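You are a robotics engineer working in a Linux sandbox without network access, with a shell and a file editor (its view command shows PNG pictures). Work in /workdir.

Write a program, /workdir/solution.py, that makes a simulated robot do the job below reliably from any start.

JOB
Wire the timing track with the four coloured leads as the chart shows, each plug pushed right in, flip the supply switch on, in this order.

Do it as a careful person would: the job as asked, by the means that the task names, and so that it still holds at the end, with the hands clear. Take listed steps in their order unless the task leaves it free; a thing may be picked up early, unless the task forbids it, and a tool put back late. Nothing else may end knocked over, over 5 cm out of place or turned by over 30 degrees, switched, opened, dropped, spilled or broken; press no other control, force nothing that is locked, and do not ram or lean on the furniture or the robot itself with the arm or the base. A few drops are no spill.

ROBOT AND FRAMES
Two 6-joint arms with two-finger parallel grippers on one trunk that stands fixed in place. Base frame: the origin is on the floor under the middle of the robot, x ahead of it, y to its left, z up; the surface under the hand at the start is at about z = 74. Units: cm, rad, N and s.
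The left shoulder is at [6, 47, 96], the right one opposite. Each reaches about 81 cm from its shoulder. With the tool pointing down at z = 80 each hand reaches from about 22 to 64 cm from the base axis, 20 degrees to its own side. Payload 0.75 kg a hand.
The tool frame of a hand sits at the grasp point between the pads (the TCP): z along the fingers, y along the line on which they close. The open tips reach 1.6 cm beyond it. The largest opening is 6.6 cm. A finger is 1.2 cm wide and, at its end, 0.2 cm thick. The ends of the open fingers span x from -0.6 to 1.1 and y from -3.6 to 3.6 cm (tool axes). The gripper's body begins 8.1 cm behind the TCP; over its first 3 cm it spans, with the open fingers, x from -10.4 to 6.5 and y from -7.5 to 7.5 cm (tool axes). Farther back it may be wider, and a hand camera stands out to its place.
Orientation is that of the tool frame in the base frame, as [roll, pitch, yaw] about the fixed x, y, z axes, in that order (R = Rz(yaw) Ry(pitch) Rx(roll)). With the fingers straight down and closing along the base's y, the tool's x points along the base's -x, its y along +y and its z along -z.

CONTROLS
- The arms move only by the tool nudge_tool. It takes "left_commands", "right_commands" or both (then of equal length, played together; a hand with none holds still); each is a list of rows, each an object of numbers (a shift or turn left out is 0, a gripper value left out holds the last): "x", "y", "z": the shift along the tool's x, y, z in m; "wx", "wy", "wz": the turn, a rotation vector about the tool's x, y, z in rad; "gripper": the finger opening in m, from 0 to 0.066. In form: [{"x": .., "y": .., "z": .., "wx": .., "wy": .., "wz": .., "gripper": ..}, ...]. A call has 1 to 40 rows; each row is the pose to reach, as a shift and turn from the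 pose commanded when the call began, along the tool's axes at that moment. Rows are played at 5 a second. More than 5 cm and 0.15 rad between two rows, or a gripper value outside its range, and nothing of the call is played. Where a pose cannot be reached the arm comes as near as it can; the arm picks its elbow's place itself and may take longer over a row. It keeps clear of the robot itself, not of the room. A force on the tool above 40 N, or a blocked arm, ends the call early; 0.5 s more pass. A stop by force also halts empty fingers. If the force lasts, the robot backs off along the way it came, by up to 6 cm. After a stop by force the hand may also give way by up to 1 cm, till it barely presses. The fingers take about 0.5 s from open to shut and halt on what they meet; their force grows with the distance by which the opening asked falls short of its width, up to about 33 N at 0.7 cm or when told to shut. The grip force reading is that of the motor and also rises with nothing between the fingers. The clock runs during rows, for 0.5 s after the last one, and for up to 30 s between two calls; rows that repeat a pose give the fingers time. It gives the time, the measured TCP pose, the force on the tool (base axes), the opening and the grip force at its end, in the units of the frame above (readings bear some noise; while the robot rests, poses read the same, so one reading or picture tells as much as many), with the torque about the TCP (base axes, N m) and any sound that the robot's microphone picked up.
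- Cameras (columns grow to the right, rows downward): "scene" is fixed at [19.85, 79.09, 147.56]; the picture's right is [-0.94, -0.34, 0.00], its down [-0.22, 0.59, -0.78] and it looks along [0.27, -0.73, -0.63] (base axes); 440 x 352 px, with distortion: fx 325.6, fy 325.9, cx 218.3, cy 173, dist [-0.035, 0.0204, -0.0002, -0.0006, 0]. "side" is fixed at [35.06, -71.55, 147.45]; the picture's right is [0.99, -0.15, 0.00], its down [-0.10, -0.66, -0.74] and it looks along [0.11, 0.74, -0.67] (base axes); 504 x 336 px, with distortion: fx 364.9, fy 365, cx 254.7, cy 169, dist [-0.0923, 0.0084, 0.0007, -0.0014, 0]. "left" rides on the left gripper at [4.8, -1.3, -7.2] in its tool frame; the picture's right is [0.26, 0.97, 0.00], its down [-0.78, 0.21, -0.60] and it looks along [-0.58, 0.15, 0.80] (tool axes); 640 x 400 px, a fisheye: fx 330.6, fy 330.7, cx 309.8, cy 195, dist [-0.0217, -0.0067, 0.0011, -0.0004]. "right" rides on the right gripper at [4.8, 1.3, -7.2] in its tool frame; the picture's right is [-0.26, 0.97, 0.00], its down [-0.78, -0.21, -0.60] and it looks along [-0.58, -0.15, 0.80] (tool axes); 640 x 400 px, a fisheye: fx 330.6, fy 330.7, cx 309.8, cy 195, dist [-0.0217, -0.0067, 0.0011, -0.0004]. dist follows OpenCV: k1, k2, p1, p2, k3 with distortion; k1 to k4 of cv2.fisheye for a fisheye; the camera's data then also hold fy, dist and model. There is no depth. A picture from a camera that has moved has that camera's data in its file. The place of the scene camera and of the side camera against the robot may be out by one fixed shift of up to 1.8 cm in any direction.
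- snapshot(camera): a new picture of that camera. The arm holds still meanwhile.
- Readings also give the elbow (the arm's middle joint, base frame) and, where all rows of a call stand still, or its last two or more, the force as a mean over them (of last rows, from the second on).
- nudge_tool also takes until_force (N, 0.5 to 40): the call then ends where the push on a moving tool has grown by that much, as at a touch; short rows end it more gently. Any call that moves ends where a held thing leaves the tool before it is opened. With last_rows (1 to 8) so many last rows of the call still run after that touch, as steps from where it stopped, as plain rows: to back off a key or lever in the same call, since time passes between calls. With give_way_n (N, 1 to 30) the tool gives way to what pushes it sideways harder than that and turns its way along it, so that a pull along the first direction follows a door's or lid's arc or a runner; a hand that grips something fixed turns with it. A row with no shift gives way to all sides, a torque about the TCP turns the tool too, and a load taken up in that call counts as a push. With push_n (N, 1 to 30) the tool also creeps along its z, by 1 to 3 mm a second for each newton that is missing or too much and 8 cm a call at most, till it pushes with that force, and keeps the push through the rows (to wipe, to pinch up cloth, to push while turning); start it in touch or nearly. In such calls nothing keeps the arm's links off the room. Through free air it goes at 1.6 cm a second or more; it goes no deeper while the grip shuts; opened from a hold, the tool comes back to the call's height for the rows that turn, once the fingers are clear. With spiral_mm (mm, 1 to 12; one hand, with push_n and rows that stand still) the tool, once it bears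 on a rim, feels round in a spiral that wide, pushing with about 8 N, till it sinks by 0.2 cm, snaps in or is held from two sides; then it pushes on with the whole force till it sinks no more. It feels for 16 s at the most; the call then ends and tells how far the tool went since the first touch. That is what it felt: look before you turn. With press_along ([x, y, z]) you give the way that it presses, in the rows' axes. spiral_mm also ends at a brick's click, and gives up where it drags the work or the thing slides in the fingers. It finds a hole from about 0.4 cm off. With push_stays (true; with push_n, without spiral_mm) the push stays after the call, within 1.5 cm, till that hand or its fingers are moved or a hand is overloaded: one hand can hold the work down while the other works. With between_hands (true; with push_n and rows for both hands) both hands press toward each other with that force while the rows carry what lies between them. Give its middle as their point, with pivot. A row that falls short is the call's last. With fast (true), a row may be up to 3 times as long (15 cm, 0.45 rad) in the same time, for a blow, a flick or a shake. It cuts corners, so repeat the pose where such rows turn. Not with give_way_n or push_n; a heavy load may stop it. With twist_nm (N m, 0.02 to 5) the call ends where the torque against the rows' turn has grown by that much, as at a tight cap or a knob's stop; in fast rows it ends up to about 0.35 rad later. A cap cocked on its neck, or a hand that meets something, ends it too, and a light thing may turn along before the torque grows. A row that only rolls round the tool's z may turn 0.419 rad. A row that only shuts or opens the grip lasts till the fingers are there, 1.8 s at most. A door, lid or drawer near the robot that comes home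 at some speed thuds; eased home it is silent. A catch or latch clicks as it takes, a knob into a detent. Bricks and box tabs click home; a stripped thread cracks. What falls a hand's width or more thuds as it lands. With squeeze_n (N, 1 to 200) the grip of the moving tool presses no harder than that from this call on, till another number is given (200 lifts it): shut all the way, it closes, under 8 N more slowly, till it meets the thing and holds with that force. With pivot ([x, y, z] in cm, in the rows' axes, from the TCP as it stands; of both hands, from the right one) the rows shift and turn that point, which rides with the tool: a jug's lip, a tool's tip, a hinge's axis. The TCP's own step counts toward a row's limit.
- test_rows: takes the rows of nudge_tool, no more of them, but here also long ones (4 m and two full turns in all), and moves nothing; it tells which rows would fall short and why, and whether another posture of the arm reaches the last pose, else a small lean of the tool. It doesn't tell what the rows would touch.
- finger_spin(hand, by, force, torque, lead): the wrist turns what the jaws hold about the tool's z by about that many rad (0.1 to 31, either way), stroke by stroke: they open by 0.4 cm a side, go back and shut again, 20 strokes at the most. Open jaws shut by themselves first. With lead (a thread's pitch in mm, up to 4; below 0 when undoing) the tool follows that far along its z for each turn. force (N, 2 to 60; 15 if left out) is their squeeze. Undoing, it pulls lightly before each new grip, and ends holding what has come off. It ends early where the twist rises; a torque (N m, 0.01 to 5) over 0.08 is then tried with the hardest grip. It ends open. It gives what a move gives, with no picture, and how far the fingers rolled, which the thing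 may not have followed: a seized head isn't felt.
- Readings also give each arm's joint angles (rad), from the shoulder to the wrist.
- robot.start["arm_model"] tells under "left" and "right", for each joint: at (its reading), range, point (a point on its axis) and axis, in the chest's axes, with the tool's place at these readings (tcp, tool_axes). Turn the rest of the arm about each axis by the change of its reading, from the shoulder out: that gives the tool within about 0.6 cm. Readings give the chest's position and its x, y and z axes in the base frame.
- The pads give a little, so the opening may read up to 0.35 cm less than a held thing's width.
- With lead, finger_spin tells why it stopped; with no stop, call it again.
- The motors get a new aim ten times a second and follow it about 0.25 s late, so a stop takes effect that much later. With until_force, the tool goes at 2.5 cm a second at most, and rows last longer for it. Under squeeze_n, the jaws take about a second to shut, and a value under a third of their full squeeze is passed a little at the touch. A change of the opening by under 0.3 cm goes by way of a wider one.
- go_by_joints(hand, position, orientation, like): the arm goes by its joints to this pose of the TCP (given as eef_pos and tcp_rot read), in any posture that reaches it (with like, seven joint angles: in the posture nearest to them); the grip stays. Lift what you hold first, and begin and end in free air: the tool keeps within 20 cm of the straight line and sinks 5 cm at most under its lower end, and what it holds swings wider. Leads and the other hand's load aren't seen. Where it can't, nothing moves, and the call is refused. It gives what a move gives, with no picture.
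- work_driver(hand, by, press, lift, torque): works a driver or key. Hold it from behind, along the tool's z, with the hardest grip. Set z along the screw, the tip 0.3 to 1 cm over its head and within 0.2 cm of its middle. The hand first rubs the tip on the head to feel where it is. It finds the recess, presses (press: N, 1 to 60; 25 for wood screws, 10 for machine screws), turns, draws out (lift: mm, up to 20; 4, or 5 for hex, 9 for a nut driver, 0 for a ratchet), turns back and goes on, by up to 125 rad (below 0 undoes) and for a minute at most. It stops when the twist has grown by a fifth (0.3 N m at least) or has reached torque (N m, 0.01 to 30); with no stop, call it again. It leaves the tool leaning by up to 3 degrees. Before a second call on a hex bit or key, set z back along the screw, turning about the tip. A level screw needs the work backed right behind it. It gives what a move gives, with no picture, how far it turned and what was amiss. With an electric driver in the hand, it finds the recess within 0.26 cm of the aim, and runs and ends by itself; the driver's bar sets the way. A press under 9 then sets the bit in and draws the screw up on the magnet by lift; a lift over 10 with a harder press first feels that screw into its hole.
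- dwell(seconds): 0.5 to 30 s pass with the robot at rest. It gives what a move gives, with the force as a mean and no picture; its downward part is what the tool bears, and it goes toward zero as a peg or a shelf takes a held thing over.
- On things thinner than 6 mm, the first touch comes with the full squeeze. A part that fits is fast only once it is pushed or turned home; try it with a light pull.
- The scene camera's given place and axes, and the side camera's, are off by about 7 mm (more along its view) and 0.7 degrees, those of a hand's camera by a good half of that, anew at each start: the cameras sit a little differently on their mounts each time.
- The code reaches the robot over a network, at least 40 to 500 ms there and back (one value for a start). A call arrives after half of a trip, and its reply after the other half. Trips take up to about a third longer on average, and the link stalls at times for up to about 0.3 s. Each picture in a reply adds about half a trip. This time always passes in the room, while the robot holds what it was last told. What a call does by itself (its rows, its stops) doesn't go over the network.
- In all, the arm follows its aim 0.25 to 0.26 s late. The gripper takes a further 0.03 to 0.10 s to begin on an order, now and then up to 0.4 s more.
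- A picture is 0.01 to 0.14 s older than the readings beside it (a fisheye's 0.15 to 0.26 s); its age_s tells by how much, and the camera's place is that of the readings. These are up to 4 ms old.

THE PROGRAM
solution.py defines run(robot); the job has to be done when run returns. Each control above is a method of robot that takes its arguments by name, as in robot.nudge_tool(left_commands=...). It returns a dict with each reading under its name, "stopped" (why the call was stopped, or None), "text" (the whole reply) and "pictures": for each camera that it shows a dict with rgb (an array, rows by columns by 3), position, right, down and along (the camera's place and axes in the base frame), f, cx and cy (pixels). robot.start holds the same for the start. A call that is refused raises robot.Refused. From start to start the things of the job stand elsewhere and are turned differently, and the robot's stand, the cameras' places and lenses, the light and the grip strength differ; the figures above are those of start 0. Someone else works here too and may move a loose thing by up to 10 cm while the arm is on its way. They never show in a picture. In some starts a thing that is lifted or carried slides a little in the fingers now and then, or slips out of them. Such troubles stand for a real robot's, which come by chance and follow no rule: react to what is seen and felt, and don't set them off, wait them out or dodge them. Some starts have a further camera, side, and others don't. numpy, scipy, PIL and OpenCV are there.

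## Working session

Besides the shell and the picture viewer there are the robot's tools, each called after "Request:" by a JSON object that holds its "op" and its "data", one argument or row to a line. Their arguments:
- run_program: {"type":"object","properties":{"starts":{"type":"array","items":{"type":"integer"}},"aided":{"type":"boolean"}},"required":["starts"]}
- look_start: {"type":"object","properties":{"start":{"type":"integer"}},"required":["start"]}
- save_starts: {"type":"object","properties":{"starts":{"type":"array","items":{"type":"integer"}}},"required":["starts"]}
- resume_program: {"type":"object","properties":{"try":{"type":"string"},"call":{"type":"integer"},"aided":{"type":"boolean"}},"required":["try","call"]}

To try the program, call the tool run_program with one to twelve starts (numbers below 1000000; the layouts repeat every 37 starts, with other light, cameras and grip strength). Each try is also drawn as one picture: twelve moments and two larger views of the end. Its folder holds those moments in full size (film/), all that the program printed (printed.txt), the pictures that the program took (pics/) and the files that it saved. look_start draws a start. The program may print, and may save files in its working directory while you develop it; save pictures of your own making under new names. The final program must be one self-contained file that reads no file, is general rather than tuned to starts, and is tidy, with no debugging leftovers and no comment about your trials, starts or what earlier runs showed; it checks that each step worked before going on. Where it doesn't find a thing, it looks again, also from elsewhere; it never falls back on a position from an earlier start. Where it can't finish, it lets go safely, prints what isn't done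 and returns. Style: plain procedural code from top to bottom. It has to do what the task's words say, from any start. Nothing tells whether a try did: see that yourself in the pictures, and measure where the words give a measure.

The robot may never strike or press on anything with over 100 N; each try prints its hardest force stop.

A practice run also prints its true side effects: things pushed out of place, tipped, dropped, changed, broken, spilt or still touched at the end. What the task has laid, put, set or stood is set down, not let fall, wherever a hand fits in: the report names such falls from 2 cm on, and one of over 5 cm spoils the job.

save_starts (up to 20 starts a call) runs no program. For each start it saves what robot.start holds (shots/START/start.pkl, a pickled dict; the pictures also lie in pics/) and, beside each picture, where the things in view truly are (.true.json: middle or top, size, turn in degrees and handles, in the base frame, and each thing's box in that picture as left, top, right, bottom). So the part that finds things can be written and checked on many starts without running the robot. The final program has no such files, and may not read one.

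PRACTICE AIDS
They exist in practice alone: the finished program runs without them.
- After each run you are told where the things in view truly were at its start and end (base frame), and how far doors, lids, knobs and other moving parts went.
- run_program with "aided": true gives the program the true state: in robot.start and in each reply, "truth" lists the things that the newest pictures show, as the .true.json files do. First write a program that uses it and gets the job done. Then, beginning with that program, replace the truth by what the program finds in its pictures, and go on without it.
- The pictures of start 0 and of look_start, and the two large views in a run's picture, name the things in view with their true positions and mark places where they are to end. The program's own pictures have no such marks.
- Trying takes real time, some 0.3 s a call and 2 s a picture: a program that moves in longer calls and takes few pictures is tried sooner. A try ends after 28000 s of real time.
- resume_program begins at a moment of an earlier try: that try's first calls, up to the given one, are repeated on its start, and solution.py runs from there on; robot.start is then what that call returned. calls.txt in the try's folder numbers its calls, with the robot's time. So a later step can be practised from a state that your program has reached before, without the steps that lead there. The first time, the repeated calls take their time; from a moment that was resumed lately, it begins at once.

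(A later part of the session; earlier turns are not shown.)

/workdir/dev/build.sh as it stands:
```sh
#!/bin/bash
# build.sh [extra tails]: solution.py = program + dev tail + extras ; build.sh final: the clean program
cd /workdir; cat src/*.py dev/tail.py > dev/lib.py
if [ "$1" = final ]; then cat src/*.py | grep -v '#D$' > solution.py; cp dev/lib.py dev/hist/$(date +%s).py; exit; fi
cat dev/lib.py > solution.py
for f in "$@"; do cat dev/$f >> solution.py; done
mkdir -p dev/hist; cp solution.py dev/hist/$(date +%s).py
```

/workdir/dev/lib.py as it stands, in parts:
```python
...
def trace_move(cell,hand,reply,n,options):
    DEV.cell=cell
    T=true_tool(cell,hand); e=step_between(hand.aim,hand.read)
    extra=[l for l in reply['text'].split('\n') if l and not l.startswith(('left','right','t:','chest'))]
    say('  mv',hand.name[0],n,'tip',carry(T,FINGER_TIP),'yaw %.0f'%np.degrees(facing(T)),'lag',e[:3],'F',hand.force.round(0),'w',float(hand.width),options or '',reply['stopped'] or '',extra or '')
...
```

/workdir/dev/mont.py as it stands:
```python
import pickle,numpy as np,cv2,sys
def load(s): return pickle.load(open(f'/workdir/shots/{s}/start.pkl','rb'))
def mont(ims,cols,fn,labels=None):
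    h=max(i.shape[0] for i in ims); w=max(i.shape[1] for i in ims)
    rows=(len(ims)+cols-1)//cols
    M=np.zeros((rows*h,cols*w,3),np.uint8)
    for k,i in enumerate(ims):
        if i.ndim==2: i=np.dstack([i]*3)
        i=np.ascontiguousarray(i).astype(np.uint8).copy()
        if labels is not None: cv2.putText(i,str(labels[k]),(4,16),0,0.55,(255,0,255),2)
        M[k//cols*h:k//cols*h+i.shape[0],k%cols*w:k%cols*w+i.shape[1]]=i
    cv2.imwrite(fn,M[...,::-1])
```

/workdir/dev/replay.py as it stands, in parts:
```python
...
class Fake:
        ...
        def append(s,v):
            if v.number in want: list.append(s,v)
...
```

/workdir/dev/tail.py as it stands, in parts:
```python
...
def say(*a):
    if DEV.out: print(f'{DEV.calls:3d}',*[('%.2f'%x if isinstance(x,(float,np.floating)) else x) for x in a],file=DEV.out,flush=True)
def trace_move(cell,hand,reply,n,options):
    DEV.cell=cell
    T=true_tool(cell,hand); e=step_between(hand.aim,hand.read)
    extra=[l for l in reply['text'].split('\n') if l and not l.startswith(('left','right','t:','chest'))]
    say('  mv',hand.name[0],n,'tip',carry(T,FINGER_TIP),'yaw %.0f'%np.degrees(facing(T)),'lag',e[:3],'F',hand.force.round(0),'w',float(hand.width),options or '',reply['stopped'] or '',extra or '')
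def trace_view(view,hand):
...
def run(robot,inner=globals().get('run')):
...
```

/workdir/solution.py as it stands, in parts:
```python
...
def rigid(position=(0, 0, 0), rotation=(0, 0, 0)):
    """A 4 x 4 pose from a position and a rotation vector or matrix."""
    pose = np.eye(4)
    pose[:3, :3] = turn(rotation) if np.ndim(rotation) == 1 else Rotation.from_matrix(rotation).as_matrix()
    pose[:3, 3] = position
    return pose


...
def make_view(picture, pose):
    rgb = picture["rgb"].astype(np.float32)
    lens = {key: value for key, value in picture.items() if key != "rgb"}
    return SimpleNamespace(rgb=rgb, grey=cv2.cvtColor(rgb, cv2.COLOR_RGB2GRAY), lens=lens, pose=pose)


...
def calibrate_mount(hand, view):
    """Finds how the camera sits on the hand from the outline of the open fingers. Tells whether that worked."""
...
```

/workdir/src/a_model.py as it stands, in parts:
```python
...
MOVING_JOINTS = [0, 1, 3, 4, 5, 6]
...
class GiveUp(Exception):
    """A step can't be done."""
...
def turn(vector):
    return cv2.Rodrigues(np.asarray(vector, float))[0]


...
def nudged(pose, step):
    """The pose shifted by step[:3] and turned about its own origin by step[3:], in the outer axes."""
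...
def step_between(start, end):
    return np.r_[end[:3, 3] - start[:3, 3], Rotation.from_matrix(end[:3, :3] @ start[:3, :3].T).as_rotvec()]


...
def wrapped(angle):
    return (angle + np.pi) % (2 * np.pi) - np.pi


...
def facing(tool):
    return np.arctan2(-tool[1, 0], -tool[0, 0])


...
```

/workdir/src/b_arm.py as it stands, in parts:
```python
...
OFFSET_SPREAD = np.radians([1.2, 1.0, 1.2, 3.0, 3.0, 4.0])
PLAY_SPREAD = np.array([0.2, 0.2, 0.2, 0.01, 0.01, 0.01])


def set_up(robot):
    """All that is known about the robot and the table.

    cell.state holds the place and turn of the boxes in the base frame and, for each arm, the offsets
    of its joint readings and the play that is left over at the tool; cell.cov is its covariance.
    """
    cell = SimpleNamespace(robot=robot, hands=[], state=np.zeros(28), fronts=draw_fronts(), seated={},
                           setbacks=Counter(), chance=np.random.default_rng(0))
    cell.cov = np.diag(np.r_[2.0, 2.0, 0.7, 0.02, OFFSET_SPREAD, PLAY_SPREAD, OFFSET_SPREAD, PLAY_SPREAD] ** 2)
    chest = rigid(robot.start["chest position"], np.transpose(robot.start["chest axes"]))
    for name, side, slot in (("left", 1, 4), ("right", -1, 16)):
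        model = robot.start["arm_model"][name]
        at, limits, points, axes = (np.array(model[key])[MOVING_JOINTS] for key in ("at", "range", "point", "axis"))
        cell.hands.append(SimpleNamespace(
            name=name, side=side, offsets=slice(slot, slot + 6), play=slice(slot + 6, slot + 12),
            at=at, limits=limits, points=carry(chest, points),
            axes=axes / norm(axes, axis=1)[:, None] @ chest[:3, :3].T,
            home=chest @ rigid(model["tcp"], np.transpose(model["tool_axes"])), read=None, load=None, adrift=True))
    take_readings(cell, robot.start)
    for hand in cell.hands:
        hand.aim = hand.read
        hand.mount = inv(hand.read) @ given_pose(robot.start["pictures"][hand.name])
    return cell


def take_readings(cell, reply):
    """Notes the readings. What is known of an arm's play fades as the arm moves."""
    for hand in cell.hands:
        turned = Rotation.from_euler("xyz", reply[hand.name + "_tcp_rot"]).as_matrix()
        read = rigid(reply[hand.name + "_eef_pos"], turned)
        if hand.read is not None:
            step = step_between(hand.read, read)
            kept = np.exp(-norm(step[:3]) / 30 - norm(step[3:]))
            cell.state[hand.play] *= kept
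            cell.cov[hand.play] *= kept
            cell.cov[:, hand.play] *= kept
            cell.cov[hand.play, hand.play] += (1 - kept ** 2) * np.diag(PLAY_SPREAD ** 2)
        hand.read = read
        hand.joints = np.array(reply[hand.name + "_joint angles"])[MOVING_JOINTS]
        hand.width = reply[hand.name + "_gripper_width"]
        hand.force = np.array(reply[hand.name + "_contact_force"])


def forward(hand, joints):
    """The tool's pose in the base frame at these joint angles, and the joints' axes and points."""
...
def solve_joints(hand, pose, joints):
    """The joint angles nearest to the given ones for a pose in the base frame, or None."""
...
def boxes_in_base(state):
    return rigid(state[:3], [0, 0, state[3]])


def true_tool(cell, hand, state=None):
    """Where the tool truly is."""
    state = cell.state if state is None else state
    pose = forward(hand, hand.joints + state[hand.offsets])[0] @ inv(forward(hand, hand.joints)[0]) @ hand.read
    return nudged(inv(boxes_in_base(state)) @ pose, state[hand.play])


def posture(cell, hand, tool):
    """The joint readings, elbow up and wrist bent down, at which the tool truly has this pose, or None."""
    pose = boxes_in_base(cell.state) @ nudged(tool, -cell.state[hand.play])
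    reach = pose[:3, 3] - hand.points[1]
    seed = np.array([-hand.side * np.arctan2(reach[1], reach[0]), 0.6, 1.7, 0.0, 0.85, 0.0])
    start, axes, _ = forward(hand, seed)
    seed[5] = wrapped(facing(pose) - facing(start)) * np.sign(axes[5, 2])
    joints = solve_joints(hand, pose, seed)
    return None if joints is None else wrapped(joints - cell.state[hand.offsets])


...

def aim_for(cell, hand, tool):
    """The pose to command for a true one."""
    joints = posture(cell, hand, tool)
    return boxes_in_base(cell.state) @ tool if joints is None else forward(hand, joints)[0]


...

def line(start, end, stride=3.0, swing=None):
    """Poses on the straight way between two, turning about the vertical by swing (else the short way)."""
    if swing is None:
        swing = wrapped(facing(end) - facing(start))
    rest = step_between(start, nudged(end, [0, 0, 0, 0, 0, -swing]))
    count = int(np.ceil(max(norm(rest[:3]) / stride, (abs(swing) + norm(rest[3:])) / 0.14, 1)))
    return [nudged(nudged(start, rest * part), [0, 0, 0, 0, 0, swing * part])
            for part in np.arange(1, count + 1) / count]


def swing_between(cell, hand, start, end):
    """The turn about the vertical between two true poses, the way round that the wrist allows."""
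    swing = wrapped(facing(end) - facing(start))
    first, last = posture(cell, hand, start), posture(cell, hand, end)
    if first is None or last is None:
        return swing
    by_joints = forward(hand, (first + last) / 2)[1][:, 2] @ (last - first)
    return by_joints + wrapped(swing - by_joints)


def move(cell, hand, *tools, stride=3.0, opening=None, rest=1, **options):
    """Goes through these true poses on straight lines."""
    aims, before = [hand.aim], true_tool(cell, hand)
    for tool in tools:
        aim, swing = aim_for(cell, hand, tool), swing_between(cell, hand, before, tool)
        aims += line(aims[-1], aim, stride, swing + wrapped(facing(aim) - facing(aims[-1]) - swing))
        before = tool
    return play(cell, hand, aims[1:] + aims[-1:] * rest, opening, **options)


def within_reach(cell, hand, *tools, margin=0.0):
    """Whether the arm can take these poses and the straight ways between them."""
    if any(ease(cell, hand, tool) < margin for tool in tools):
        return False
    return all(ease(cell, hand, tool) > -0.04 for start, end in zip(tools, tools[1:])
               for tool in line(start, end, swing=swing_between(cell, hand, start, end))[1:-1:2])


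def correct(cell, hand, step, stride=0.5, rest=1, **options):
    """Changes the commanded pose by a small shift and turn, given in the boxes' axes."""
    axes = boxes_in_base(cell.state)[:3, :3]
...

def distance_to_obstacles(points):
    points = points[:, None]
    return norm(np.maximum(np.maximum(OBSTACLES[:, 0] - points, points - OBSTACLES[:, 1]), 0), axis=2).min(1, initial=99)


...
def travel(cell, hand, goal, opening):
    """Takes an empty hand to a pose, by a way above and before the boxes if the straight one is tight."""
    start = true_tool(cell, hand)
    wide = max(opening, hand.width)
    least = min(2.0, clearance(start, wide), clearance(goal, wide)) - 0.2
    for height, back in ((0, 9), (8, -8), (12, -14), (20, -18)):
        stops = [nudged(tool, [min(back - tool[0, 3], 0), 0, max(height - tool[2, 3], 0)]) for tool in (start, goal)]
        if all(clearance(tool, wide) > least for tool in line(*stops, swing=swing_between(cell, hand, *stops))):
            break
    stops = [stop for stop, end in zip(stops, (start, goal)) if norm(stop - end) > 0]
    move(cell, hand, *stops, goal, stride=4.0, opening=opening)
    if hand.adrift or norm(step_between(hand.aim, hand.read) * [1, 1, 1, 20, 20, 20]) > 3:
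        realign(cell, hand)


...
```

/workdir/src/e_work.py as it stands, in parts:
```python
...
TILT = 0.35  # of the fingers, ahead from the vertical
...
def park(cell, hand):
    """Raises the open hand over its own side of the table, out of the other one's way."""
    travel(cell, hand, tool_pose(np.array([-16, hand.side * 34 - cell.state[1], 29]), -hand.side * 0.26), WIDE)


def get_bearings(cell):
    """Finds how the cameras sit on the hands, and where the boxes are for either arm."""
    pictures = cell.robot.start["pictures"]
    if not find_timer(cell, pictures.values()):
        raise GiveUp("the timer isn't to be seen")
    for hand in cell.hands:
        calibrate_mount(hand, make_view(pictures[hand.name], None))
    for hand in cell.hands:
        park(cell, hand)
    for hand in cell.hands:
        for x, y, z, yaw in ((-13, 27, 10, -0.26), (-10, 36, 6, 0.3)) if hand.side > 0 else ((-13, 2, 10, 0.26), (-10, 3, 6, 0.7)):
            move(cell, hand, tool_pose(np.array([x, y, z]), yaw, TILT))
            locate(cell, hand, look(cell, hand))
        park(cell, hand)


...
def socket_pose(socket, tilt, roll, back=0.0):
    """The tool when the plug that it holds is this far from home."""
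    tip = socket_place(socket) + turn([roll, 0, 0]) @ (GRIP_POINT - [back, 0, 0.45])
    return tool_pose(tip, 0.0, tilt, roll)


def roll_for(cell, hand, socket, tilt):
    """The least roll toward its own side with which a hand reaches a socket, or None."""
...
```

```bash
cd /workdir && cp -r src dev/src_v1 && python3 - <<'E'
s=open('src/b_arm.py').read()
a=s.index('def aim_for'); b=s.index('def distance_to_obstacles')
new='''def line(start, end, stride=3.0, swing=None):
    """Poses on the straight way between two, turning about the vertical by swing (else the short way)."""
    if swing is None:
        swing = wrapped(facing(end) - facing(start))
    rest = step_between(start, nudged(end, [0, 0, 0, 0, 0, -swing]))
    count = int(np.ceil(max(norm(rest[:3]) / stride, (abs(swing) + norm(rest[3:])) / 0.13, 1)))
    return [nudged(nudged(start, rest * part), [0, 0, 0, 0, 0, swing * part])
            for part in np.arange(1, count + 1) / count]


def swing_between(cell, hand, start, end):
    """The turn about the vertical between two true poses, the way round that the wrist allows."""
    swing = wrapped(facing(end) - facing(start))
    first, last = posture(cell, hand, start), posture(cell, hand, end)
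    if first is None or last is None:
        return swing
    by_joints = forward(hand, (first + last) / 2)[1][:, 2] @ (last - first)
    return by_joints + wrapped(swing - by_joints)


def way_through(cell, hand, tools, stride=3.0):
    return [tool for start, end in zip(tools, tools[1:])
            for tool in line(start, end, stride, swing_between(cell, hand, start, end))]


def within_reach(cell, hand, *tools, margin=0.0):
    """Whether the arm can take these poses and the straight ways between them."""
    return (all(ease(hand, posture(cell, hand, tool)) >= margin for tool in tools)
            and all(ease(hand, posture(cell, hand, tool)) > -0.03 for tool in way_through(cell, hand, tools)[::2]))


def lag_scale(hand, joints):
    """The shoulder's lag grows with the reach."""
    return np.r_[1, norm((forward(hand, joints)[0][:3, 3] - hand.points[1])[:2]) / 50, 1, 1, 1, 1]


def aim_for(hand, joints):
    """The pose to command so that the joints, turning the way they do, come to rest at these angles."""
    lags = (hand.lags[0] * (1 + hand.ways) + hand.lags[1] * (1 - hand.ways)) / 2
    return forward(hand, joints + lags * lag_scale(hand, joints))[0]


def realign(cell, hand):
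    """Commands the hand's present pose in absolute terms, as rows count from a pose that a stop leaves unknown."""
    hand.ways = np.zeros(6)
    hand.aim = aim_for(hand, hand.joints)
    try:
        reply = cell.robot.go_by_joints(
            hand=hand.name, position=hand.aim[:3, 3].tolist(), like=np.insert(hand.joints, 2, 0.0).tolist(),
            orientation=Rotation.from_matrix(hand.aim[:3, :3]).as_euler("xyz").tolist())
    except cell.robot.Refused:
        hand.aim = hand.read
    else:
        take_readings(cell, reply)
        trace_move(cell, hand, reply, 0, 'BY JOINTS')  #D


def play(cell, hand, aims, opening=None, **options):
    """Commands these poses in turn. Gives the text of the last reply."""
    aims = [aim for start, end in zip([hand.aim] + aims, aims) for aim in line(start, end, 4.8)]
    for first in range(0, len(aims), 40):
        rows = []
        for aim in aims[first:first + 40]:
            step = step_between(np.eye(4), inv(hand.aim) @ aim) / [100, 100, 100, 1, 1, 1]
            rows.append(dict(zip(("x", "y", "z", "wx", "wy", "wz"), map(float, step))))
            if opening is not None:
                rows[-1]["gripper"] = min(float(opening) / 100, 0.066)
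        reply = cell.robot.nudge_tool(**{hand.name + "_commands": rows}, **options)
        hand.aim = aim
        take_readings(cell, reply)
        trace_move(cell, hand, reply, len(rows), options)  #D
        if reply["stopped"]:
            realign(cell, hand)
            raise GiveUp(f"the {hand.name} hand was stopped: {reply['stopped']}")
    return reply["text"]


def steer(cell, hand, path, opening=None):
    """Leads the joints through these angles, against their friction. Gives the text of the reply."""
    aims = []
    for before, joints in zip([hand.joints] + path, path):
        hand.ways = np.clip(hand.ways + (joints - before) / 0.001, -1, 1)
        aims.append(aim_for(hand, joints))
    hand.target = path[-1]  #D
    return play(cell, hand, aims + aims[-1:], opening)


def joint_path(cell, hand, tools, stride):
    """The joint angles on straight ways through true poses. A stretch out of reach is bridged by the joints."""
    path, skipped = [hand.joints], 0
    for tool in way_through(cell, hand, [true_tool(cell, hand), *tools], stride):
        joints = posture(cell, hand, tool, path[-1])
        skipped += 1
        if ease(hand, joints) > -0.035 and abs(joints - path[-1]).max() < 0.6 * skipped:
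            path += list(np.linspace(path[-1], joints, skipped + 1)[1:])
            skipped = 0
    if skipped:
        raise GiveUp(f"the {hand.name} arm doesn't reach that far")
    return path[1:]


def move(cell, hand, *tools, stride=3.0, opening=None, free=True):
    """Goes through these true poses. From a move in free air it learns how far the joints trail."""
    start, path = hand.joints, joint_path(cell, hand, tools, stride)
    text = steer(cell, hand, path, opening)
    behind = (path[-1] - hand.joints) / lag_scale(hand, hand.joints)
    if free and abs(behind[:3]).max() < 0.015:
        turning = hand.ways * (abs(hand.ways) == 1) * (abs(path[-1] - start) > 0.002)
        hand.lags += (0.3 * abs(turning) + np.outer([0.12, -0.12], turning)) * np.clip(behind, -0.005, 0.005)
        hand.lags = np.clip(hand.lags, LAGS - 0.012, LAGS + 0.012)
    elif free:
        realign(cell, hand)
        text = move(cell, hand, tools[-1], stride=stride, free=False)
    return text


def shift(cell, hand, step, stride=1.5, **options):
    return move(cell, hand, nudged(true_tool(cell, hand), step), stride=stride, **options)


def set_opening(cell, hand, opening):
    """Opens or shuts the fingers where they are, and lets the arm relax."""
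    hand.ways = np.zeros(6)
    steer(cell, hand, [hand.joints] * 2, opening)


'''
s=s[:a]+new+s[b:s.index('    if hand.adrift or')].rstrip()+'\n\n\n'
s=s.replace('''PLAY_SPREAD = np.array([0.2, 0.2, 0.2, 0.01, 0.01, 0.01])
''','''PLAY_SPREAD = np.array([0.2, 0.2, 0.2, 0.01, 0.01, 0.01])
# How far (rad) the joints come to rest behind their command, by weight and friction: turning forward, turning back.
LAGS = np.array([[3.5, -9, 1, 1, 1, 5], [-4.5, -34, -15.5, -1, -2, -5]]) / 1000
COMPLIANCE = np.array([10, 3.7, 3.7, 12, 8, 45]) / 1000  # rad for a N m
''')
s=s.replace('read=None, load=None, adrift=True))','''read=None, load=None,
            lags=LAGS.copy(), ways=np.zeros(6)))''')
s=s.replace('''        hand.joints = np.array(reply[hand.name + "_joint angles"])[MOVING_JOINTS]
''','''        rounded = np.array(reply[hand.name + "_joint angles"])[MOVING_JOINTS]
        fine = solve_joints(hand, read, rounded)
        hand.joints = rounded if fine is None else fine
''')
s=s.replace('''    pose = forward(hand, hand.joints + state[hand.offsets])[0] @ inv(forward(hand, hand.joints)[0]) @ hand.read
''','''    pose = forward(hand, hand.joints + state[hand.offsets])[0]
''')
a=s.index('def posture'); b=s.index('def line')
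s=s[:a]+'''def posture(cell, hand, tool, near=None):
    """The joint readings at which the tool truly has this pose, or None.

    They lie near the given ones, else the elbow is up and the wrist bent down.
    """
    pose = boxes_in_base(cell.state) @ nudged(tool, -cell.state[hand.play])
    if near is None:
        reach = pose[:3, 3] - hand.points[1]
        near = np.array([-hand.side * np.arctan2(reach[1], reach[0]), 0.6, 1.7, 0.0, 0.85, 0.0])
        start, axes, _ = forward(hand, near)
        near[5] = wrapped(facing(pose) - facing(start)) * np.sign(axes[5, 2])
    joints = solve_joints(hand, pose, near + cell.state[hand.offsets])
    return None if joints is None else wrapped(joints - cell.state[hand.offsets])


def ease(hand, joints):
    """How far (rad) the arm is from a joint's stop, a straight elbow or a straight wrist; below 0 it's too near."""
    if joints is None:
        return -1.0
    to_stop = np.minimum(joints - hand.limits[:, 0], hand.limits[:, 1] - joints).min()
    return min(to_stop - 0.08, (joints[2] - 0.5) / 2, joints[4] - 0.15, 1.9 - abs(joints[3]))


'''+s[b:]
open('src/b_arm.py','w').write(s)
E
tail -20 src/b_arm.py; grep -n "ease(" src/[c-f]*.py
```

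```text
    return np.vstack([part.reshape(-1, 3) for part in points])


def clearance(tool, opening):
    return distance_to_obstacles(carry(tool, hand_points(round(opening, 1)))).min()


def travel(cell, hand, goal, opening):
    """Takes an empty hand to a pose, by a way above and before the boxes if the straight one is tight."""
    start = true_tool(cell, hand)
    wide = max(opening, hand.width)
    least = min(2.0, clearance(start, wide), clearance(goal, wide)) - 0.2
    for height, back in ((0, 9), (8, -8), (12, -14), (20, -18)):
        stops = [nudged(tool, [min(back - tool[0, 3], 0), 0, max(height - tool[2, 3], 0)]) for tool in (start, goal)]
        if all(clearance(tool, wide) > least for tool in line(*stops, swing=swing_between(cell, hand, *stops))):
            break
    stops = [stop for stop, end in zip(stops, (start, goal)) if norm(stop - end) > 0]
    move(cell, hand, *stops, goal, stride=4.0, opening=opening)


src/e_work.py:118:    return all(clearance(tool, NARROW) > 0.7 and ease(cell, hand, tool) > margin for tool in tools)
src/e_work.py:272:        if clearance(home, NARROW) < 0.25 or ease(cell, hand, home) < -0.03:
```

```bash
cd /workdir && sed -i 's/to_stop - 0.08/to_stop - 0.06/' src/b_arm.py && sed -i 's/ease(cell, hand, tool) > margin/ease(hand, posture(cell, hand, tool)) > margin/; s/ease(cell, hand, home) </ease(hand, posture(cell, hand, home)) </' src/e_work.py && python3 - <<'E'
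s=open('/workdir/src/e_work.py').read()
s=s.replace('''        calibrate_mount(hand, make_view(pictures[hand.name], None))
''','''        calibrate_mount(hand, make_view(pictures[hand.name], None))
        realign(cell, hand)
''')
open('/workdir/src/e_work.py','w').write(s)
s=open('/workdir/dev/tail.py').read()
s=s.replace("e=step_between(hand.aim,hand.read)","e=step_between(forward(hand,getattr(hand,'target',hand.joints))[0],hand.read)").replace("'lag',e[:3]","'err',e[:3]").replace("('left','right','t:','chest')","('left','right','t:','chest','stop')").replace("reply['stopped'] or ''","(reply['stopped'] or '')[:110]")
open('/workdir/dev/tail.py','w').write(s)
E
cat > dev/x2.py <<'E'
def main(robot):
    cell=set_up(robot); get_bearings(cell)
    for hand,socket in zip(cell.hands,('2','DC OUT')):
        roll=roll_for(cell,hand,socket,TILT)
        def go(tag,back,stride=0.3,off=(0,0,0)):
            T=nudged(socket_pose(socket,TILT,roll,back),np.array(off)); move(cell,hand,T,stride=stride)
            e=step_between(T,true_tool(cell,hand)); say('EXP',tag,float(back),e[:3],((hand.joints-hand.target)*1000).round(1),hand.ways.round(1)); return e[:3]
        go('far',8,3); go('a',6);go('a',5);go('a',4)
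        for b in np.arange(3.9,2.45,-.1): go('fine',b)
        for k in range(3):
            go('back',3.2+k*.3)
            go('fwd',2.6+k*.3)
            for i in range(3): go('settle',2.6+k*.3)
            go('in',2.1+k*.3)
        go('back',8,3)
        for b in np.arange(7.4,2.45,-.6): go('slow',b,.06)
        go('back',8,3)
        for b in np.arange(7.4,2.45,-.6): go('fast',b,1)
        say('LAGS',hand.lags*1000)
        park(cell,hand)
E
dev/build.sh x2.py && cat > dev/dry.py <<'E'
"""dry run against an ideal arm with old pictures: catches typos"""
import sys,pickle,os,importlib.util,numpy as np
sp=importlib.util.spec_from_file_location('m','/workdir/solution.py'); m=importlib.util.module_from_spec(sp); sp.loader.exec_module(m)
from types import SimpleNamespace
st=pickle.load(open('/workdir/shots/0/start.pkl','rb'))
class R:
    class Refused(Exception): pass
    start=st
    def __init__(s): s.c=m.set_up(SimpleNamespace(start=st)); s.r=dict(st,stopped=None,text='')
    def put(s,h,T):
        h.aim=T; q=m.solve_joints(h,T,h.joints); h.joints=q
        s.r=dict(s.r); s.r[h.name+'_eef_pos']=T[:3,3].tolist(); s.r[h.name+'_tcp_rot']=m.Rotation.from_matrix(T[:3,:3]).as_euler('xyz'); s.r[h.name+'_joint angles']=np.insert(q,2,0)
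    def nudge_tool(s,**k):
        for h in s.c.hands:
            A=h.aim
            for x in k.get(h.name+'_commands',[]): s.put(h,A@m.rigid([100*x[c] for c in 'xyz'],[x['w'+c] for c in 'xyz']))
        return s.r
    def go_by_joints(s,hand,position,orientation,like): s.put(s.c.hands[hand=='right'],m.rigid(position,m.Rotation.from_euler('xyz',orientation).as_matrix())); return s.r
    def snapshot(s,camera): return st
os.chdir('/tmp'); os.environ['KEEP']='1'; m.run(R())
E
python3 dev/dry.py; tail -5 /tmp/trace.txt | cut -c1-200
```

```text
334   mv r 12 tip [-15.85 -23.97  30.28] yaw 15 err [0.1  0.01 1.3 ] F [-0.  0.  0.] w 6.60   
335   mv r 0 tip [-15.8  -23.92  30.95] yaw 15 err [0.12 0.05 1.98] F [-0.  0.  0.] w 6.60 BY JOINTS  
336   mv r 2 tip [-16.01 -23.95  29.04] yaw 15 err [-0.01  0.05  0.04] F [-0.  0.  0.] w 6.60   
336 END real 5 cpu 6 sim 0.00
336 state [ 55.5 -10.   74.    0. ] [0. 0. 0. 0. 0. 0.] [0. 0. 0. 0. 0. 0.] [ 4.7  -1.64 -7.27] [ 4.66  1.09 -7.34]
```

Request:
{"op": "run_program", "data": {
  "starts": [5],
  "aided": true
}}

```text
start 5: the program ran to its end; ended at 201 s after 132 calls; force stops 0; side effects: none; picture: runs/010_start5/film.png
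truly, at the start (base frame, cm): yellow lead middle [21.9, -5.8, 74.2]; yellow plug middle [24.1, 18.9, 74.6], turned -15.0 degrees; yellow plug middle [21.2, -30.7, 74.6], turned -7.0 degrees; black lead middle [27.5, 6.3, 74.2]; black plug middle [27.4, 31.0, 74.6], turned 0.0 degrees; black plug middle [25.9, -18.3, 74.6], turned -12.0 degrees; red lead middle [36.1, -1.8, 74.2]; red plug middle [36.2, 23.4, 74.6], turned 0.0 degrees; red plug middle [35.9, -27.1, 74.6], turned 0.0 degrees; green lead middle [42.7, 2.0, 74.2]; green plug middle [42.0, 27.2, 74.6], turned 2.0 degrees; green plug middle [43.5, -23.3, 74.6], turned 2.0 degrees; supply switch middle [54.1, -13.0, 81.5], turned to -12.0 degrees (shut -12.0, open 12.0)
truly, at the end (base frame, cm): yellow lead middle [21.9, -5.8, 74.2]; yellow plug middle [24.1, 18.9, 74.6], turned -15.0 degrees; yellow plug middle [21.2, -30.7, 74.6], turned -7.0 degrees; black lead middle [27.5, 6.3, 74.2]; black plug middle [27.4, 31.0, 74.6], turned 0.0 degrees; black plug middle [25.9, -18.3, 74.6], turned -12.0 degrees; red lead middle [36.1, -1.8, 74.2]; red plug middle [36.2, 23.4, 74.6], turned 0.0 degrees; red plug middle [35.9, -27.1, 74.6], turned 0.0 degrees; green lead middle [42.7, 2.0, 74.2]; green plug middle [42.0, 27.2, 74.6], turned 2.0 degrees; green plug middle [43.5, -23.3, 74.6], turned 2.0 degrees; supply switch middle [54.1, -13.0, 81.5], turned to -12.0 degrees (shut -12.0, open 12.0); playmat middle [53.5, -43.3, 76.0], its own corners [[46.8, -34.4, 74.5], [45.1, -51.7, 74.5], [57.9, -49.3, 74.5], [58.8, -34.4, 74.5]], 27% lying open; mat tray middle [53.5, -43.5, 75.7], turned -90.0 degrees
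truly, parts that move: supply switch turns from -12 (shut) to 12 (open) degrees: -12 at the start, -12 to -12 on the way, -12 at the end
```

```bash
cd /workdir; dev/tr 010_start5 1 14 mv; grep -E "EXP|LAGS|END|^ \[" runs/010_start5/trace.txt | sed -E 's/ +/ /g; s/\[ /[/g; s/ \]/]/g; s/EXP //' | sed -E 's/ \[[-0-9. ]*\]$//' 
```

```text
 1 mv l 0 tip [-23.31 23.95 33.51] yaw -0 err [0. -0. 0.] F [1. -2. 1.] w 6.59 BY JOINTS 
 2 mv r 0 tip [-17.76 -2.03 28.4] yaw 0 err [-0. 0. -0.] F [1. 1. -1.] w 6.60 BY JOINTS 
 3 mv l 8 tip [-16.03 46.58 29.28] yaw -14 err [-0.03 0.09 0.28] F [7. -4. 3.] w 6.59 
 4 mv r 6 tip [-16.45 -21.46 28.84] yaw 15 err [-0.45 0.04 -0.16] F [6. 5. 2.] w 6.60 
 5 mv r 0 tip [-16.46 -21.46 28.84] yaw 15 err [-0.46 0.04 -0.16] F [2. 1. 0.] w 6.60 BY JOINTS 
 6 mv r 2 tip [-16.11 -21.64 28.99] yaw 15 err [-0.11 -0.14 -0.01] F [-7. -2. -4.] w 6.60 
 7 mv l 11 tip [-13.08 26.81 10.04] yaw -15 err [-0.07 -0.18 0.04] F [-3. 7. 2.] w 6.59 
 9 mv l 6 tip [-10.1 36.11 5.95] yaw 17 err [-0.11 0.1 -0.05] F [1. -1. 4.] w 6.59 
 11 mv l 9 tip [-16.05 47.15 28.82] yaw -15 err [-0.05 -0.03 -0.2] F [-1. -1. -5.] w 6.59 
 12 mv r 11 tip [-13.09 2.19 9.99] yaw 15 err [-0.08 0.2 -0.01] F [-4. -8. 2.] w 6.60 
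 14 mv r 10 tip [-10.08 2.97 6.13] yaw 40 err [-0.11 -0.05 0.12] F [-7. -6. 3.] w 6.60 
 17 far 8.00 [-0.19 -0.12 0.15] [5.7 -3.3 0.6 -3.1 5.4 9.5]
 18 a 6.00 [0.05 0.08 -0.04] [-0.5 1.3 -0.9 -3.4 2.6 4.7]
 19 a 5.00 [0.04 0.02 -0.05] [-0.2 2.7 -3.3 -0.8 3.9 1.6]
 20 a 4.00 [-0.08 -0.04 -0.1] [1. 1.4 0.9 2. -1.8 -7.1]
 21 fine 3.90 [0.1 0.14 -0.05] [-3.2 0.3 1.5 -0.6 -1.7 -0.9]
 22 fine 3.80 [-0.03 0.03 -0.05] [-1.3 -1.5 4.6 2.9 -6. -3.2]
 23 fine 3.70 [0.02 0.03 0.06] [0.3 -1.3 0.8 -3.5 1. 0.1]
 24 fine 3.60 [-0.04 -0.05 0.07] [1.9 -1.4 0.6 -2.7 0.7 2.8]
 25 fine 3.50 [-0.07 -0.11 0.01] [3.1 0.4 -0.7 -3.2 0.5 4.5]
 26 fine 3.40 [-0.03 -0.02 0.04] [0.9 -0.8 -0. -0.4 1.4 -1.7]
 27 fine 3.30 [-0.02 0.02 -0.] [0.5 0.4 -0.9 -0.7 3.2 -1.9]
 28 fine 3.20 [0.04 -0.1 0.06] [-0.5 0.1 -3. 5.2 -0.7 -6.7]
 29 fine 3.10 [0.08 0.09 0.02] [-1.6 0.4 -1.5 -1.6 2.8 -2.4]
 30 fine 3.00 [0.05 -0.06 0.06] [0.4 0.7 -3.5 -0.2 2.1 3.6]
 31 fine 2.90 [0.15 -0.01 0.03] [-4. 0.3 -2. 6.6 -4.4 -6.9]
 32 fine 2.80 [0.16 0.05 0.04] [-2.9 -0.1 -0.9 -0.7 -2.5 -2.3]
 33 fine 2.70 [0.02 0.12 -0.1] [-1.6 1.3 0.9 -0.4 0.8 3.1]
 34 fine 2.60 [-0.03 -0.03 -0.09] [0.4 4.8 -7.4 5.1 8.8 -0.4]
 35 fine 2.50 [-0.07 0.02 -0.11] [-0.3 2.7 -2.8 6.3 5. -8.8]
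 36 back 3.20 [-0.03 0.15 -0.17] [-2.2 -1.2 9.3 -1.1 -10.2 3.9]
 37 fwd 2.60 [-0.09 0.16 -0.12] [-1.7 -2.4 9. 1.7 -6.1 0.8]
 38 settle 2.60 [-0.01 0.16 -0.03] [-1.4 -2. 4.9 -2. -0.9 -1.9]
 39 settle 2.60 [-0.08 0.1 -0.05] [-1.1 0.1 0. 6.2 5.4 -4.6]
 40 settle 2.60 [0.07 -0.02 0.06] [-1.3 0.9 -4.8 4. 3.9 -1.4]
 41 in 2.10 [-0.07 0.17 0.02] [-1.8 -5. 8.9 1. -3.6 2.2]
 42 back 3.50 [0.05 0.12 -0.05] [-3.5 0.9 -1.1 6.3 2.4 -6.9]
 43 fwd 2.90 [-0.07 0.05 0.] [1.1 -1.6 3.3 -3.2 0.2 -5.5]
 44 settle 2.90 [0.01 -0.01 0.06] [1. 0. -2.1 -2.8 3.7 -0.3]
 45 settle 2.90 [-0. 0.1 -0.18] [-2.5 1.4 3.5 3.3 -5. 2.3]
 46 settle 2.90 [0.04 0.04 0.08] [0.5 1.8 -7. -1.4 11.7 -6.6]
 47 in 2.40 [0.05 -0.12 0.01] [0.4 1.1 -1.9 0.1 -3.9 -0.7]
 48 back 3.80 [-0. 0.13 -0.1] [-2.7 -2.1 8.2 0.6 -9.3 -1.]
 49 fwd 3.20 [-0.13 0.1 -0.14] [-0.2 -2.4 10. -0.7 -8.2 1.6]
 50 settle 3.20 [-0.11 0.09 -0.13] [-0.4 -1.5 7.5 0.8 -5.7 1.7]
 51 settle 3.20 [0.02 0.08 -0.16] [-0.2 4.1 -1.8 -3.6 2.7 2.1]
 52 settle 3.20 [0.04 0. -0.02] [-0.2 2.3 -3.9 -0.2 4. -3.2]
 53 in 2.70 [0.06 0.06 -0.04] [-0.6 5.3 -10.1 2.1 13.8 4.]
 54 back 8.00 [-0.11 -0.07 -0.07] [3.9 1.6 0.6 -5.1 0.2 6.3]
 55 slow 7.40 [-0.07 -0.03 0.04] [1.8 -0.9 0. -0.7 2.5 1.9]
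 56 slow 6.80 [0.02 0.03 -0.04] [-0.2 1. -0.2 -1.6 0.4 2.]
 57 slow 6.20 [0.06 0.06 0.06] [-0.8 -0.4 -1.8 -1.8 4.4 0.7]
 58 slow 5.60 [-0.03 -0.03 0.05] [2. 0.1 -2. -2.6 4.4 3.]
 59 slow 5.00 [-0.06 0. -0.01] [1.4 -0.8 2.3 -3. -0.9 3.5]
 60 slow 4.40 [0.05 0.02 -0.] [-1.1 1.5 -3.2 2. 2.9 -1.6]
 61 slow 3.80 [-0.03 -0.08 -0.12] [1.6 4.9 -5.2 1.2 3.7 1.7]
 62 slow 3.20 [0.05 0.1 -0.01] [-1.8 0.1 0.1 -0.3 1.7 -2.3]
 63 slow 2.60 [-0.01 -0.06 -0.05] [0.7 2.6 -3.7 1.9 2.5 -1.]
 64 back 8.00 [0.23 -0.1 0.] [-4.9 3.8 -8.2 8.9 -1.7 -14.4]
 65 fast 7.40 [0.06 -0.03 -0.1] [-0.2 3.1 -1.3 -3.2 -3.2 2.7]
 66 fast 6.80 [0.02 -0.03 -0.03] [0.7 1. -0.2 -3.4 -1.6 5.3]
 67 fast 6.20 [0.13 0.02 0.01] [-1.5 1.5 -2.4 -3.5 0. 0.8]
 68 fast 5.60 [-0.05 -0.03 0.03] [1.5 -1. 1.1 -1.4 -0.1 2.2]
 69 fast 5.00 [0.06 0.03 0.11] [-1.3 -2.6 0.8 0.1 -0.2 -1.1]
 70 fast 4.40 [0.05 0.06 0.09] [-2.2 -1.4 -1.4 4.3 3.5 -6.6]
 71 fast 3.80 [-0.07 0.14 0.07] [-1.2 -5. 6.4 2. -0.3 -2.9]
 72 fast 3.20 [-0.12 0.01 -0.04] [1.6 -1.3 3.9 -0.8 -1. 0.1]
 73 fast 2.60 [-0.04 0.14 0.03] [-1.6 -4. 6. 1.3 -1.5 -2.8]
 73 LAGS [[6.15 -5.99 -0.95 2.52 -0.33 7.77]
 [-2.89 -33.64 -18.21 -3.68 -3.32 -6.15]]
 75 far 8.00 [0.17 -0.01 -0.07] [-4.9 3.3 -4.3 8.2 -1.7 -9.1]
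 76 a 6.00 [-0.11 0.01 0.06] [0.8 -3. 2.5 5.3 0.3 -4.9]
 77 a 5.00 [-0.15 0.06 0.07] [1.8 -3.6 3.5 4.6 -1. -3.7]
 78 a 4.00 [0.03 0.07 -0.01] [0.2 2. -3.8 2. 1.7 0.5]
 79 fine 3.90 [-0.05 0.07 -0.01] [1.5 0.6 -1.1 1.1 0.8 2.7]
 80 fine 3.80 [-0.01 0.08 0.05] [0.1 0.4 -3.3 5.5 2.6 -4.7]
 81 fine 3.70 [-0. 0.04 0.11] [2.6 -1.7 0.5 -8.4 1.4 12.7]
 82 fine 3.60 [-0.05 0.05 0.02] [3.3 0.5 -1. -6.4 3.3 8.1]
 83 fine 3.50 [-0.07 0.02 0.02] [1.3 -1.2 1.3 -0.3 0.8 1.7]
 84 fine 3.40 [-0.12 -0.02 0.04] [1.5 -3.3 4.6 -1. -0.4 2.7]
 85 fine 3.30 [0.07 -0. 0.07] [-1.7 -0.9 -1.1 2.6 -0.5 -4.]
 86 fine 3.20 [0. -0.03 -0.01] [0. 1.5 -3.3 0.9 5.9 0.6]
 87 fine 3.10 [0.06 0.08 -0.04] [1.1 4.5 -7.4 -0.8 5.6 3.5]
 88 fine 3.00 [0.01 0.01 -0.03] [0.2 2.5 -4. 1.2 4.9 1.4]
 89 fine 2.90 [0. -0.1 -0.07] [-0.7 0.2 2.8 -3.3 -1.5 0.7]
 90 fine 2.80 [0.01 -0.16 -0.04] [-2.1 -2.3 6.4 -2.6 -4.7 -2.7]
 91 fine 2.70 [-0.05 -0.14 -0.12] [-0.6 0.4 4. -2.6 -1. -1.4]
 92 fine 2.60 [-0.02 -0.06 -0.06] [-0.9 -0.1 2.2 1.2 -1.4 0.3]
 93 fine 2.50 [0.01 0.04 0.03] [-1.1 0.6 -3.3 7.1 2.7 -4.]
 94 back 3.20 [0.1 -0.15 -0.14] [-2.5 4.8 -4.3 -1.4 5.6 5.3]
 95 fwd 2.60 [0.12 -0.1 -0.04] [-2.5 1.6 -1.3 -1.7 0.4 0.5]
 96 settle 2.60 [0.05 -0.13 -0.06] [-2.7 1.3 -1. 2.9 2.9 -4.2]
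 97 settle 2.60 [-0.01 -0.11 -0.01] [-2.6 -2.8 5.7 2.9 -5.2 -4.1]
 98 settle 2.60 [-0.04 0.16 0.12] [3.6 0.4 -5.3 -1.3 6.4 3.6]
 99 in 2.10 [0.05 0.08 0.03] [2.6 3.1 -6.5 -6. 6.5 5.3]
100 back 3.50 [-0.23 -0.15 0.] [1.2 -6.1 11.3 -0.4 -2.4 3.9]
101 fwd 2.90 [-0.06 -0.12 -0.01] [-0.4 -1.7 3.4 -0.6 1.5 0.3]
102 settle 2.90 [0.04 -0.02 0.01] [-0.7 1.5 -3.7 1.4 4.9 -2.6]
103 settle 2.90 [-0.16 -0.2 -0.26] [-0.7 0.7 8.3 -0.2 -3.7 1.7]
104 settle 2.90 [0.06 0.02 0.08] [-0.8 0.8 -5.3 3.6 5.9 -3.2]
105 in 2.40 [0.08 0.01 -0.15] [-1.1 6.3 -7.2 2.9 4. -6.]
106 back 3.80 [0.08 -0.06 -0.04] [-3.6 0.8 -0.7 6.1 -1.6 -9.6]
107 fwd 3.20 [-0.09 -0.07 0.06] [-0.1 -5.1 7.8 -0.4 -4.5 -4.5]
108 settle 3.20 [-0.08 -0.01 -0.03] [0.8 1.7 -3.2 4. 7.6 -3.]
109 settle 3.20 [-0.03 -0.09 -0.14] [-0.8 2.7 -0.3 1.3 2.3 -3.1]
110 settle 3.20 [-0.08 -0.22 -0.18] [-1. 0.7 5.4 -3.6 0.3 -0.3]
111 in 2.70 [-0.07 -0.15 -0.09] [0. -2.7 9.8 -7.4 -7.1 5.7]
112 back 8.00 [-0.27 -0.03 -0.2] [4.6 0.3 8.2 -5.2 -4.7 13.3]
113 slow 7.40 [-0.04 -0.01 0.] [0.9 -0.5 0.7 -0.7 1.3 3.6]
114 slow 6.80 [-0.02 -0.07 -0.13] [-0.9 1.5 2.3 0.1 -2.6 2.1]
115 slow 6.20 [-0.15 -0.02 -0.06] [1.8 -1.3 5. -0.5 -2.4 4.7]
116 slow 5.60 [-0.03 -0.09 0.] [-1.5 -2.9 5.4 0.8 -4.1 -1.7]
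117 slow 5.00 [0. 0. -0.03] [-0.1 -0.4 2.8 -2. -5. 4.2]
118 slow 4.40 [0.01 0.01 -0.05] [0.1 1.7 -1.3 0.2 0.3 -2.1]
119 slow 3.80 [-0.1 0.03 -0.03] [2.4 1.1 -1.6 0.5 5. 0.]
120 slow 3.20 [0.03 0.02 0.11] [0. -0.1 -5.2 3.1 8.2 -2.2]
121 slow 2.60 [-0.05 -0.04 0.02] [0.6 -0.5 -0.3 -0. 4.4 1.8]
122 back 8.00 [-0. 0.06 0.22] [0.9 -3.2 -3.6 4. 7.5 -3.9]
123 fast 7.40 [0.05 -0.01 0.16] [-2.3 -3.4 -1.1 7. 2.2 -6.9]
124 fast 6.80 [0.02 -0.07 -0.05] [-1. 2. -2.3 1.6 4.3 -2.4]
125 fast 6.20 [-0.09 -0. 0.01] [2.6 -0.2 -0. -2.3 4.6 5.7]
126 fast 5.60 [-0.01 -0.05 0.08] [0.2 -2.1 0.9 -1.5 3. 0.5]
127 fast 5.00 [0.03 -0.17 0.02] [-1.9 -2.5 4.2 -3.2 -0.5 2.4]
128 fast 4.40 [-0.11 -0.07 -0.06] [1.4 -1.8 6.6 -5.2 -3.6 5.6]
129 fast 3.80 [-0.02 0.07 -0.] [0.9 0.9 -1.6 1.4 0.1 -0.1]
130 fast 3.20 [-0.03 -0.06 -0.04] [-0.3 -0.8 3.5 -1.5 -2.4 1.7]
131 fast 2.60 [0.08 -0.03 -0.07] [-0.8 4.5 -6.3 -0.2 6.1 1.2]
131 LAGS [[2.98 -5.87 -0.62 5.44 2.75 2.6]
 [-6.52 -31.07 -17.59 -1.07 -2.91 -10.87]]
132 END real 112 cpu 3 sim 201.10
```

```bash
cd /workdir
dev/tr 009_start0 152 171; dev/tr 009_start0 295 310 "mv|load"
```

```text
152 mv l 4 tip [-2.43 39.44 3.64] yaw -1 lag [-0.74 0.15 -0.9] F [-9. 4. 2.] w 1.09 
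152 tip err [-0.73 -0.05 -0.05] 0.70
153 loc 6 ['1'] [0.01 -0.04 -0.03] [-0. 0.1 -0.1]
153 load [1.34 0.04 -1.85] ypr [0.5 18. 0.7] 0.93 at [-0.6 39.43 3.93] ypr [-0. -1.2 1.]
154 mv l 6 tip [-1.23 39.45 3.63] yaw -0 lag [-0.83 0.13 -0.95] F [-11. 5. 3.] w 1.09 
154 tip err [0.5 -0.01 -0.09] -0.60
155 loc 4 ['1'] [0.01 0.04 -0.01] [-0. 0.2 0.]
155 load [1.33 0.04 -1.83] ypr [0.6 17.9 1.3] 0.98 at [0.59 39.52 3.9] ypr [0.3 0.2 1.6]
156 mv l 6 tip [-0.53 39.49 3.51] yaw -1 lag [-1.5 0.15 -1.07] F [-22. 10. 9.] w 1.10 
157 mv l 2 tip [-0.48 39.51 3.45] yaw -1 lag [-1.73 0.16 -1.13] F [-26. 9. 12.] w 1.10 
158 mv l 2 tip [-0.39 39.51 3.29] yaw -1 lag [-1.93 0.17 -1.29] F [-30. 11. 13.] w 1.10 
159 mv l 2 tip [-0.34 39.48 3.17] yaw -0 lag [-2.16 0.15 -1.42] F [-32. 11. 14.] w 1.10 
159 RESULT SPLIT left True False
160 mv l 5 tip [-0.47 39.53 3.46] yaw -0 lag [0.56 0.16 -1.11] F [23. -10. -8.] w 1.10 
161 mv l 10 tip [-5.29 39.75 2.9] yaw -1 lag [-0.73 0.27 -0.82] F [-9. 4. 2.] w 1.09 
162 loc 8 ['1'] [0. -0. 0.02] [-0. -0. -0.]
162 load [1.31 0.01 -1.75] ypr [-0.4 17.6 1.1] 0.88 at [-3.51 39.75 3.25] ypr [-0.8 0.8 1.9]
163 mv l 7 tip [-3.78 39.4 3.67] yaw 0 lag [-0.66 0.17 -0.9] F [-8. 4. 2.] w 1.09 
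163 tip err [-2.11 -0.08 0.01] 2.20
164 mv l 4 tip [-3.11 39.44 3.62] yaw 0 lag [-0.76 0.17 -0.93] F [-9. 4. 1.] w 1.09 
164 tip err [-1.44 -0.04 -0.03] 1.40
165 mv l 4 tip [-2.34 39.39 3.7] yaw 0 lag [-0.69 0.12 -0.91] F [-9. 4. 1.] w 1.09 
165 tip err [-0.67 -0.1 0.05] 0.70
166 loc 4 ['1'] [-0.01 -0.01 -0.02] [-0. 0.1 0.]
166 load [1.3 0.04 -1.73] ypr [0.3 17.2 2.4] 0.97 at [-0.59 39.41 4.04] ypr [0.5 -0.1 2.6]
167 mv l 6 tip [-1.21 39.52 3.54] yaw -0 lag [-0.84 0.18 -1.08] F [-9. 4. 2.] w 1.09 
167 tip err [0.46 0.05 -0.12] -0.60
168 loc 4 ['1'] [0. -0. 0.01] [-0.1 0.3 0.]
168 load [1.29 0.03 -1.71] ypr [0.2 17.2 3.4] 0.97 at [0.53 39.53 3.91] ypr [0. 0.5 3.7]
169 mv l 6 tip [-0.13 39.49 3.53] yaw -0 lag [-1.2 0.16 -1.1] F [-19. 8. 6.] w 1.09 ['heard: snap']
169 RESULT SPLIT left True True
170 mv l 3 tip [-0.13 39.48 3.49] yaw -0 lag [-0.33 0.15 -1.13] F [5. -3. 2.] w 1.09 
171 loc 4 ['1'] [0. 0. -0.02] [0. 0.2 -0.1]
171 load [1.29 0.03 -1.65] ypr [0.3 16. 0.3] 0.94 at [1.61 39.5 3.9] ypr [0.1 -0.9 0.7]
171 BIAS SPLIT [0.11 -0. -0.1]
295 mv l 4 tip [-3.78 18.45 3.6] yaw -1 lag [-0.62 0.27 -1.25] F [-11. 12. 3.] w 1.08 ['stops so far: 2, the hardest at 40 N']
296 load [1.15 0.05 -1.82] ypr [0.3 20.5 -0.2] 0.90 at [-2.06 18.51 3.89] ypr [0.2 -0. 0.9]
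297 mv l 6 tip [-2.81 18.44 3.58] yaw -1 lag [-1.12 0.17 -1.46] F [-19. 17. 4.] w 1.08 ['stops so far: 2, the hardest at 40 N']
298 load [1.13 0.05 -1.8] ypr [0.5 20.7 0.5] 0.98 at [-1.16 18.47 3.91] ypr [0.3 0.6 2.]
299 mv l 4 tip [-5.07 18.96 2.44] yaw -1 lag [-0.44 0.65 -2.61] F [12. -13. -4.] w 1.08 ['stops so far: 2, the hardest at 40 N']
300 mv l 8 tip [-6.45 18.96 2.5] yaw -1 lag [-0.59 0.36 -1.18] F [-7. 9. 2.] w 1.08 ['stops so far: 2, the hardest at 40 N']
301 load [1.1 0.02 -1.77] ypr [0.2 21.3 -0.4] 0.89 at [-4.88 18.93 2.85] ypr [-0. 1.8 2.6]
302 mv l 7 tip [-5.22 18.44 3.63] yaw -2 lag [-0.65 0.2 -1.24] F [-10. 12. 2.] w 1.08 ['stops so far: 2, the hardest at 40 N']
303 mv l 4 tip [-4.37 18.6 3.62] yaw -2 lag [-0.64 0.29 -1.3] F [-11. 12. 2.] w 1.08 ['stops so far: 2, the hardest at 40 N']
304 mv l 4 tip [-3.73 18.53 3.7] yaw -2 lag [-0.66 0.23 -1.24] F [-11. 14. 2.] w 1.08 ['stops so far: 2, the hardest at 40 N']
305 load [1.13 0.04 -1.81] ypr [0.3 20.8 1.1] 0.90 at [-2.1 18.55 4.03] ypr [-0.1 -0.5 4.2]
306 mv l 6 tip [-2.59 18.59 3.58] yaw -1 lag [-0.87 0.24 -1.5] F [-14. 15. 2.] w 1.08 ['stops so far: 2, the hardest at 40 N']
307 load [1.13 0.04 -1.79] ypr [0.2 20.6 0.2] 0.90 at [-0.97 18.62 3.92] ypr [-0. 0.1 3.3]
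308 mv l 6 tip [-1.49 18.59 3.61] yaw -2 lag [-1.23 0.25 -1.48] F [-22. 21. 5.] w 1.08 ['heard: snap', 'stops so far: 2, the hardest at 40 N']
309 mv l 3 tip [-1.5 18.6 3.57] yaw -2 lag [-0.34 0.26 -1.51] F [10. -12. 2.] w 1.08 ['stops so far: 2, the hardest at 40 N']
310 load [1.08 0.03 -1.75] ypr [0.5 21.2 1.5] 0.95 at [0.07 18.61 3.94] ypr [0. 0.4 4.3]
```

```bash
cd /workdir && python3 dev/replay.py 009_start0 76,78,81,153,155,201,203,206 "230,110,200,240,2" && echo ok
```

```text
ok
```

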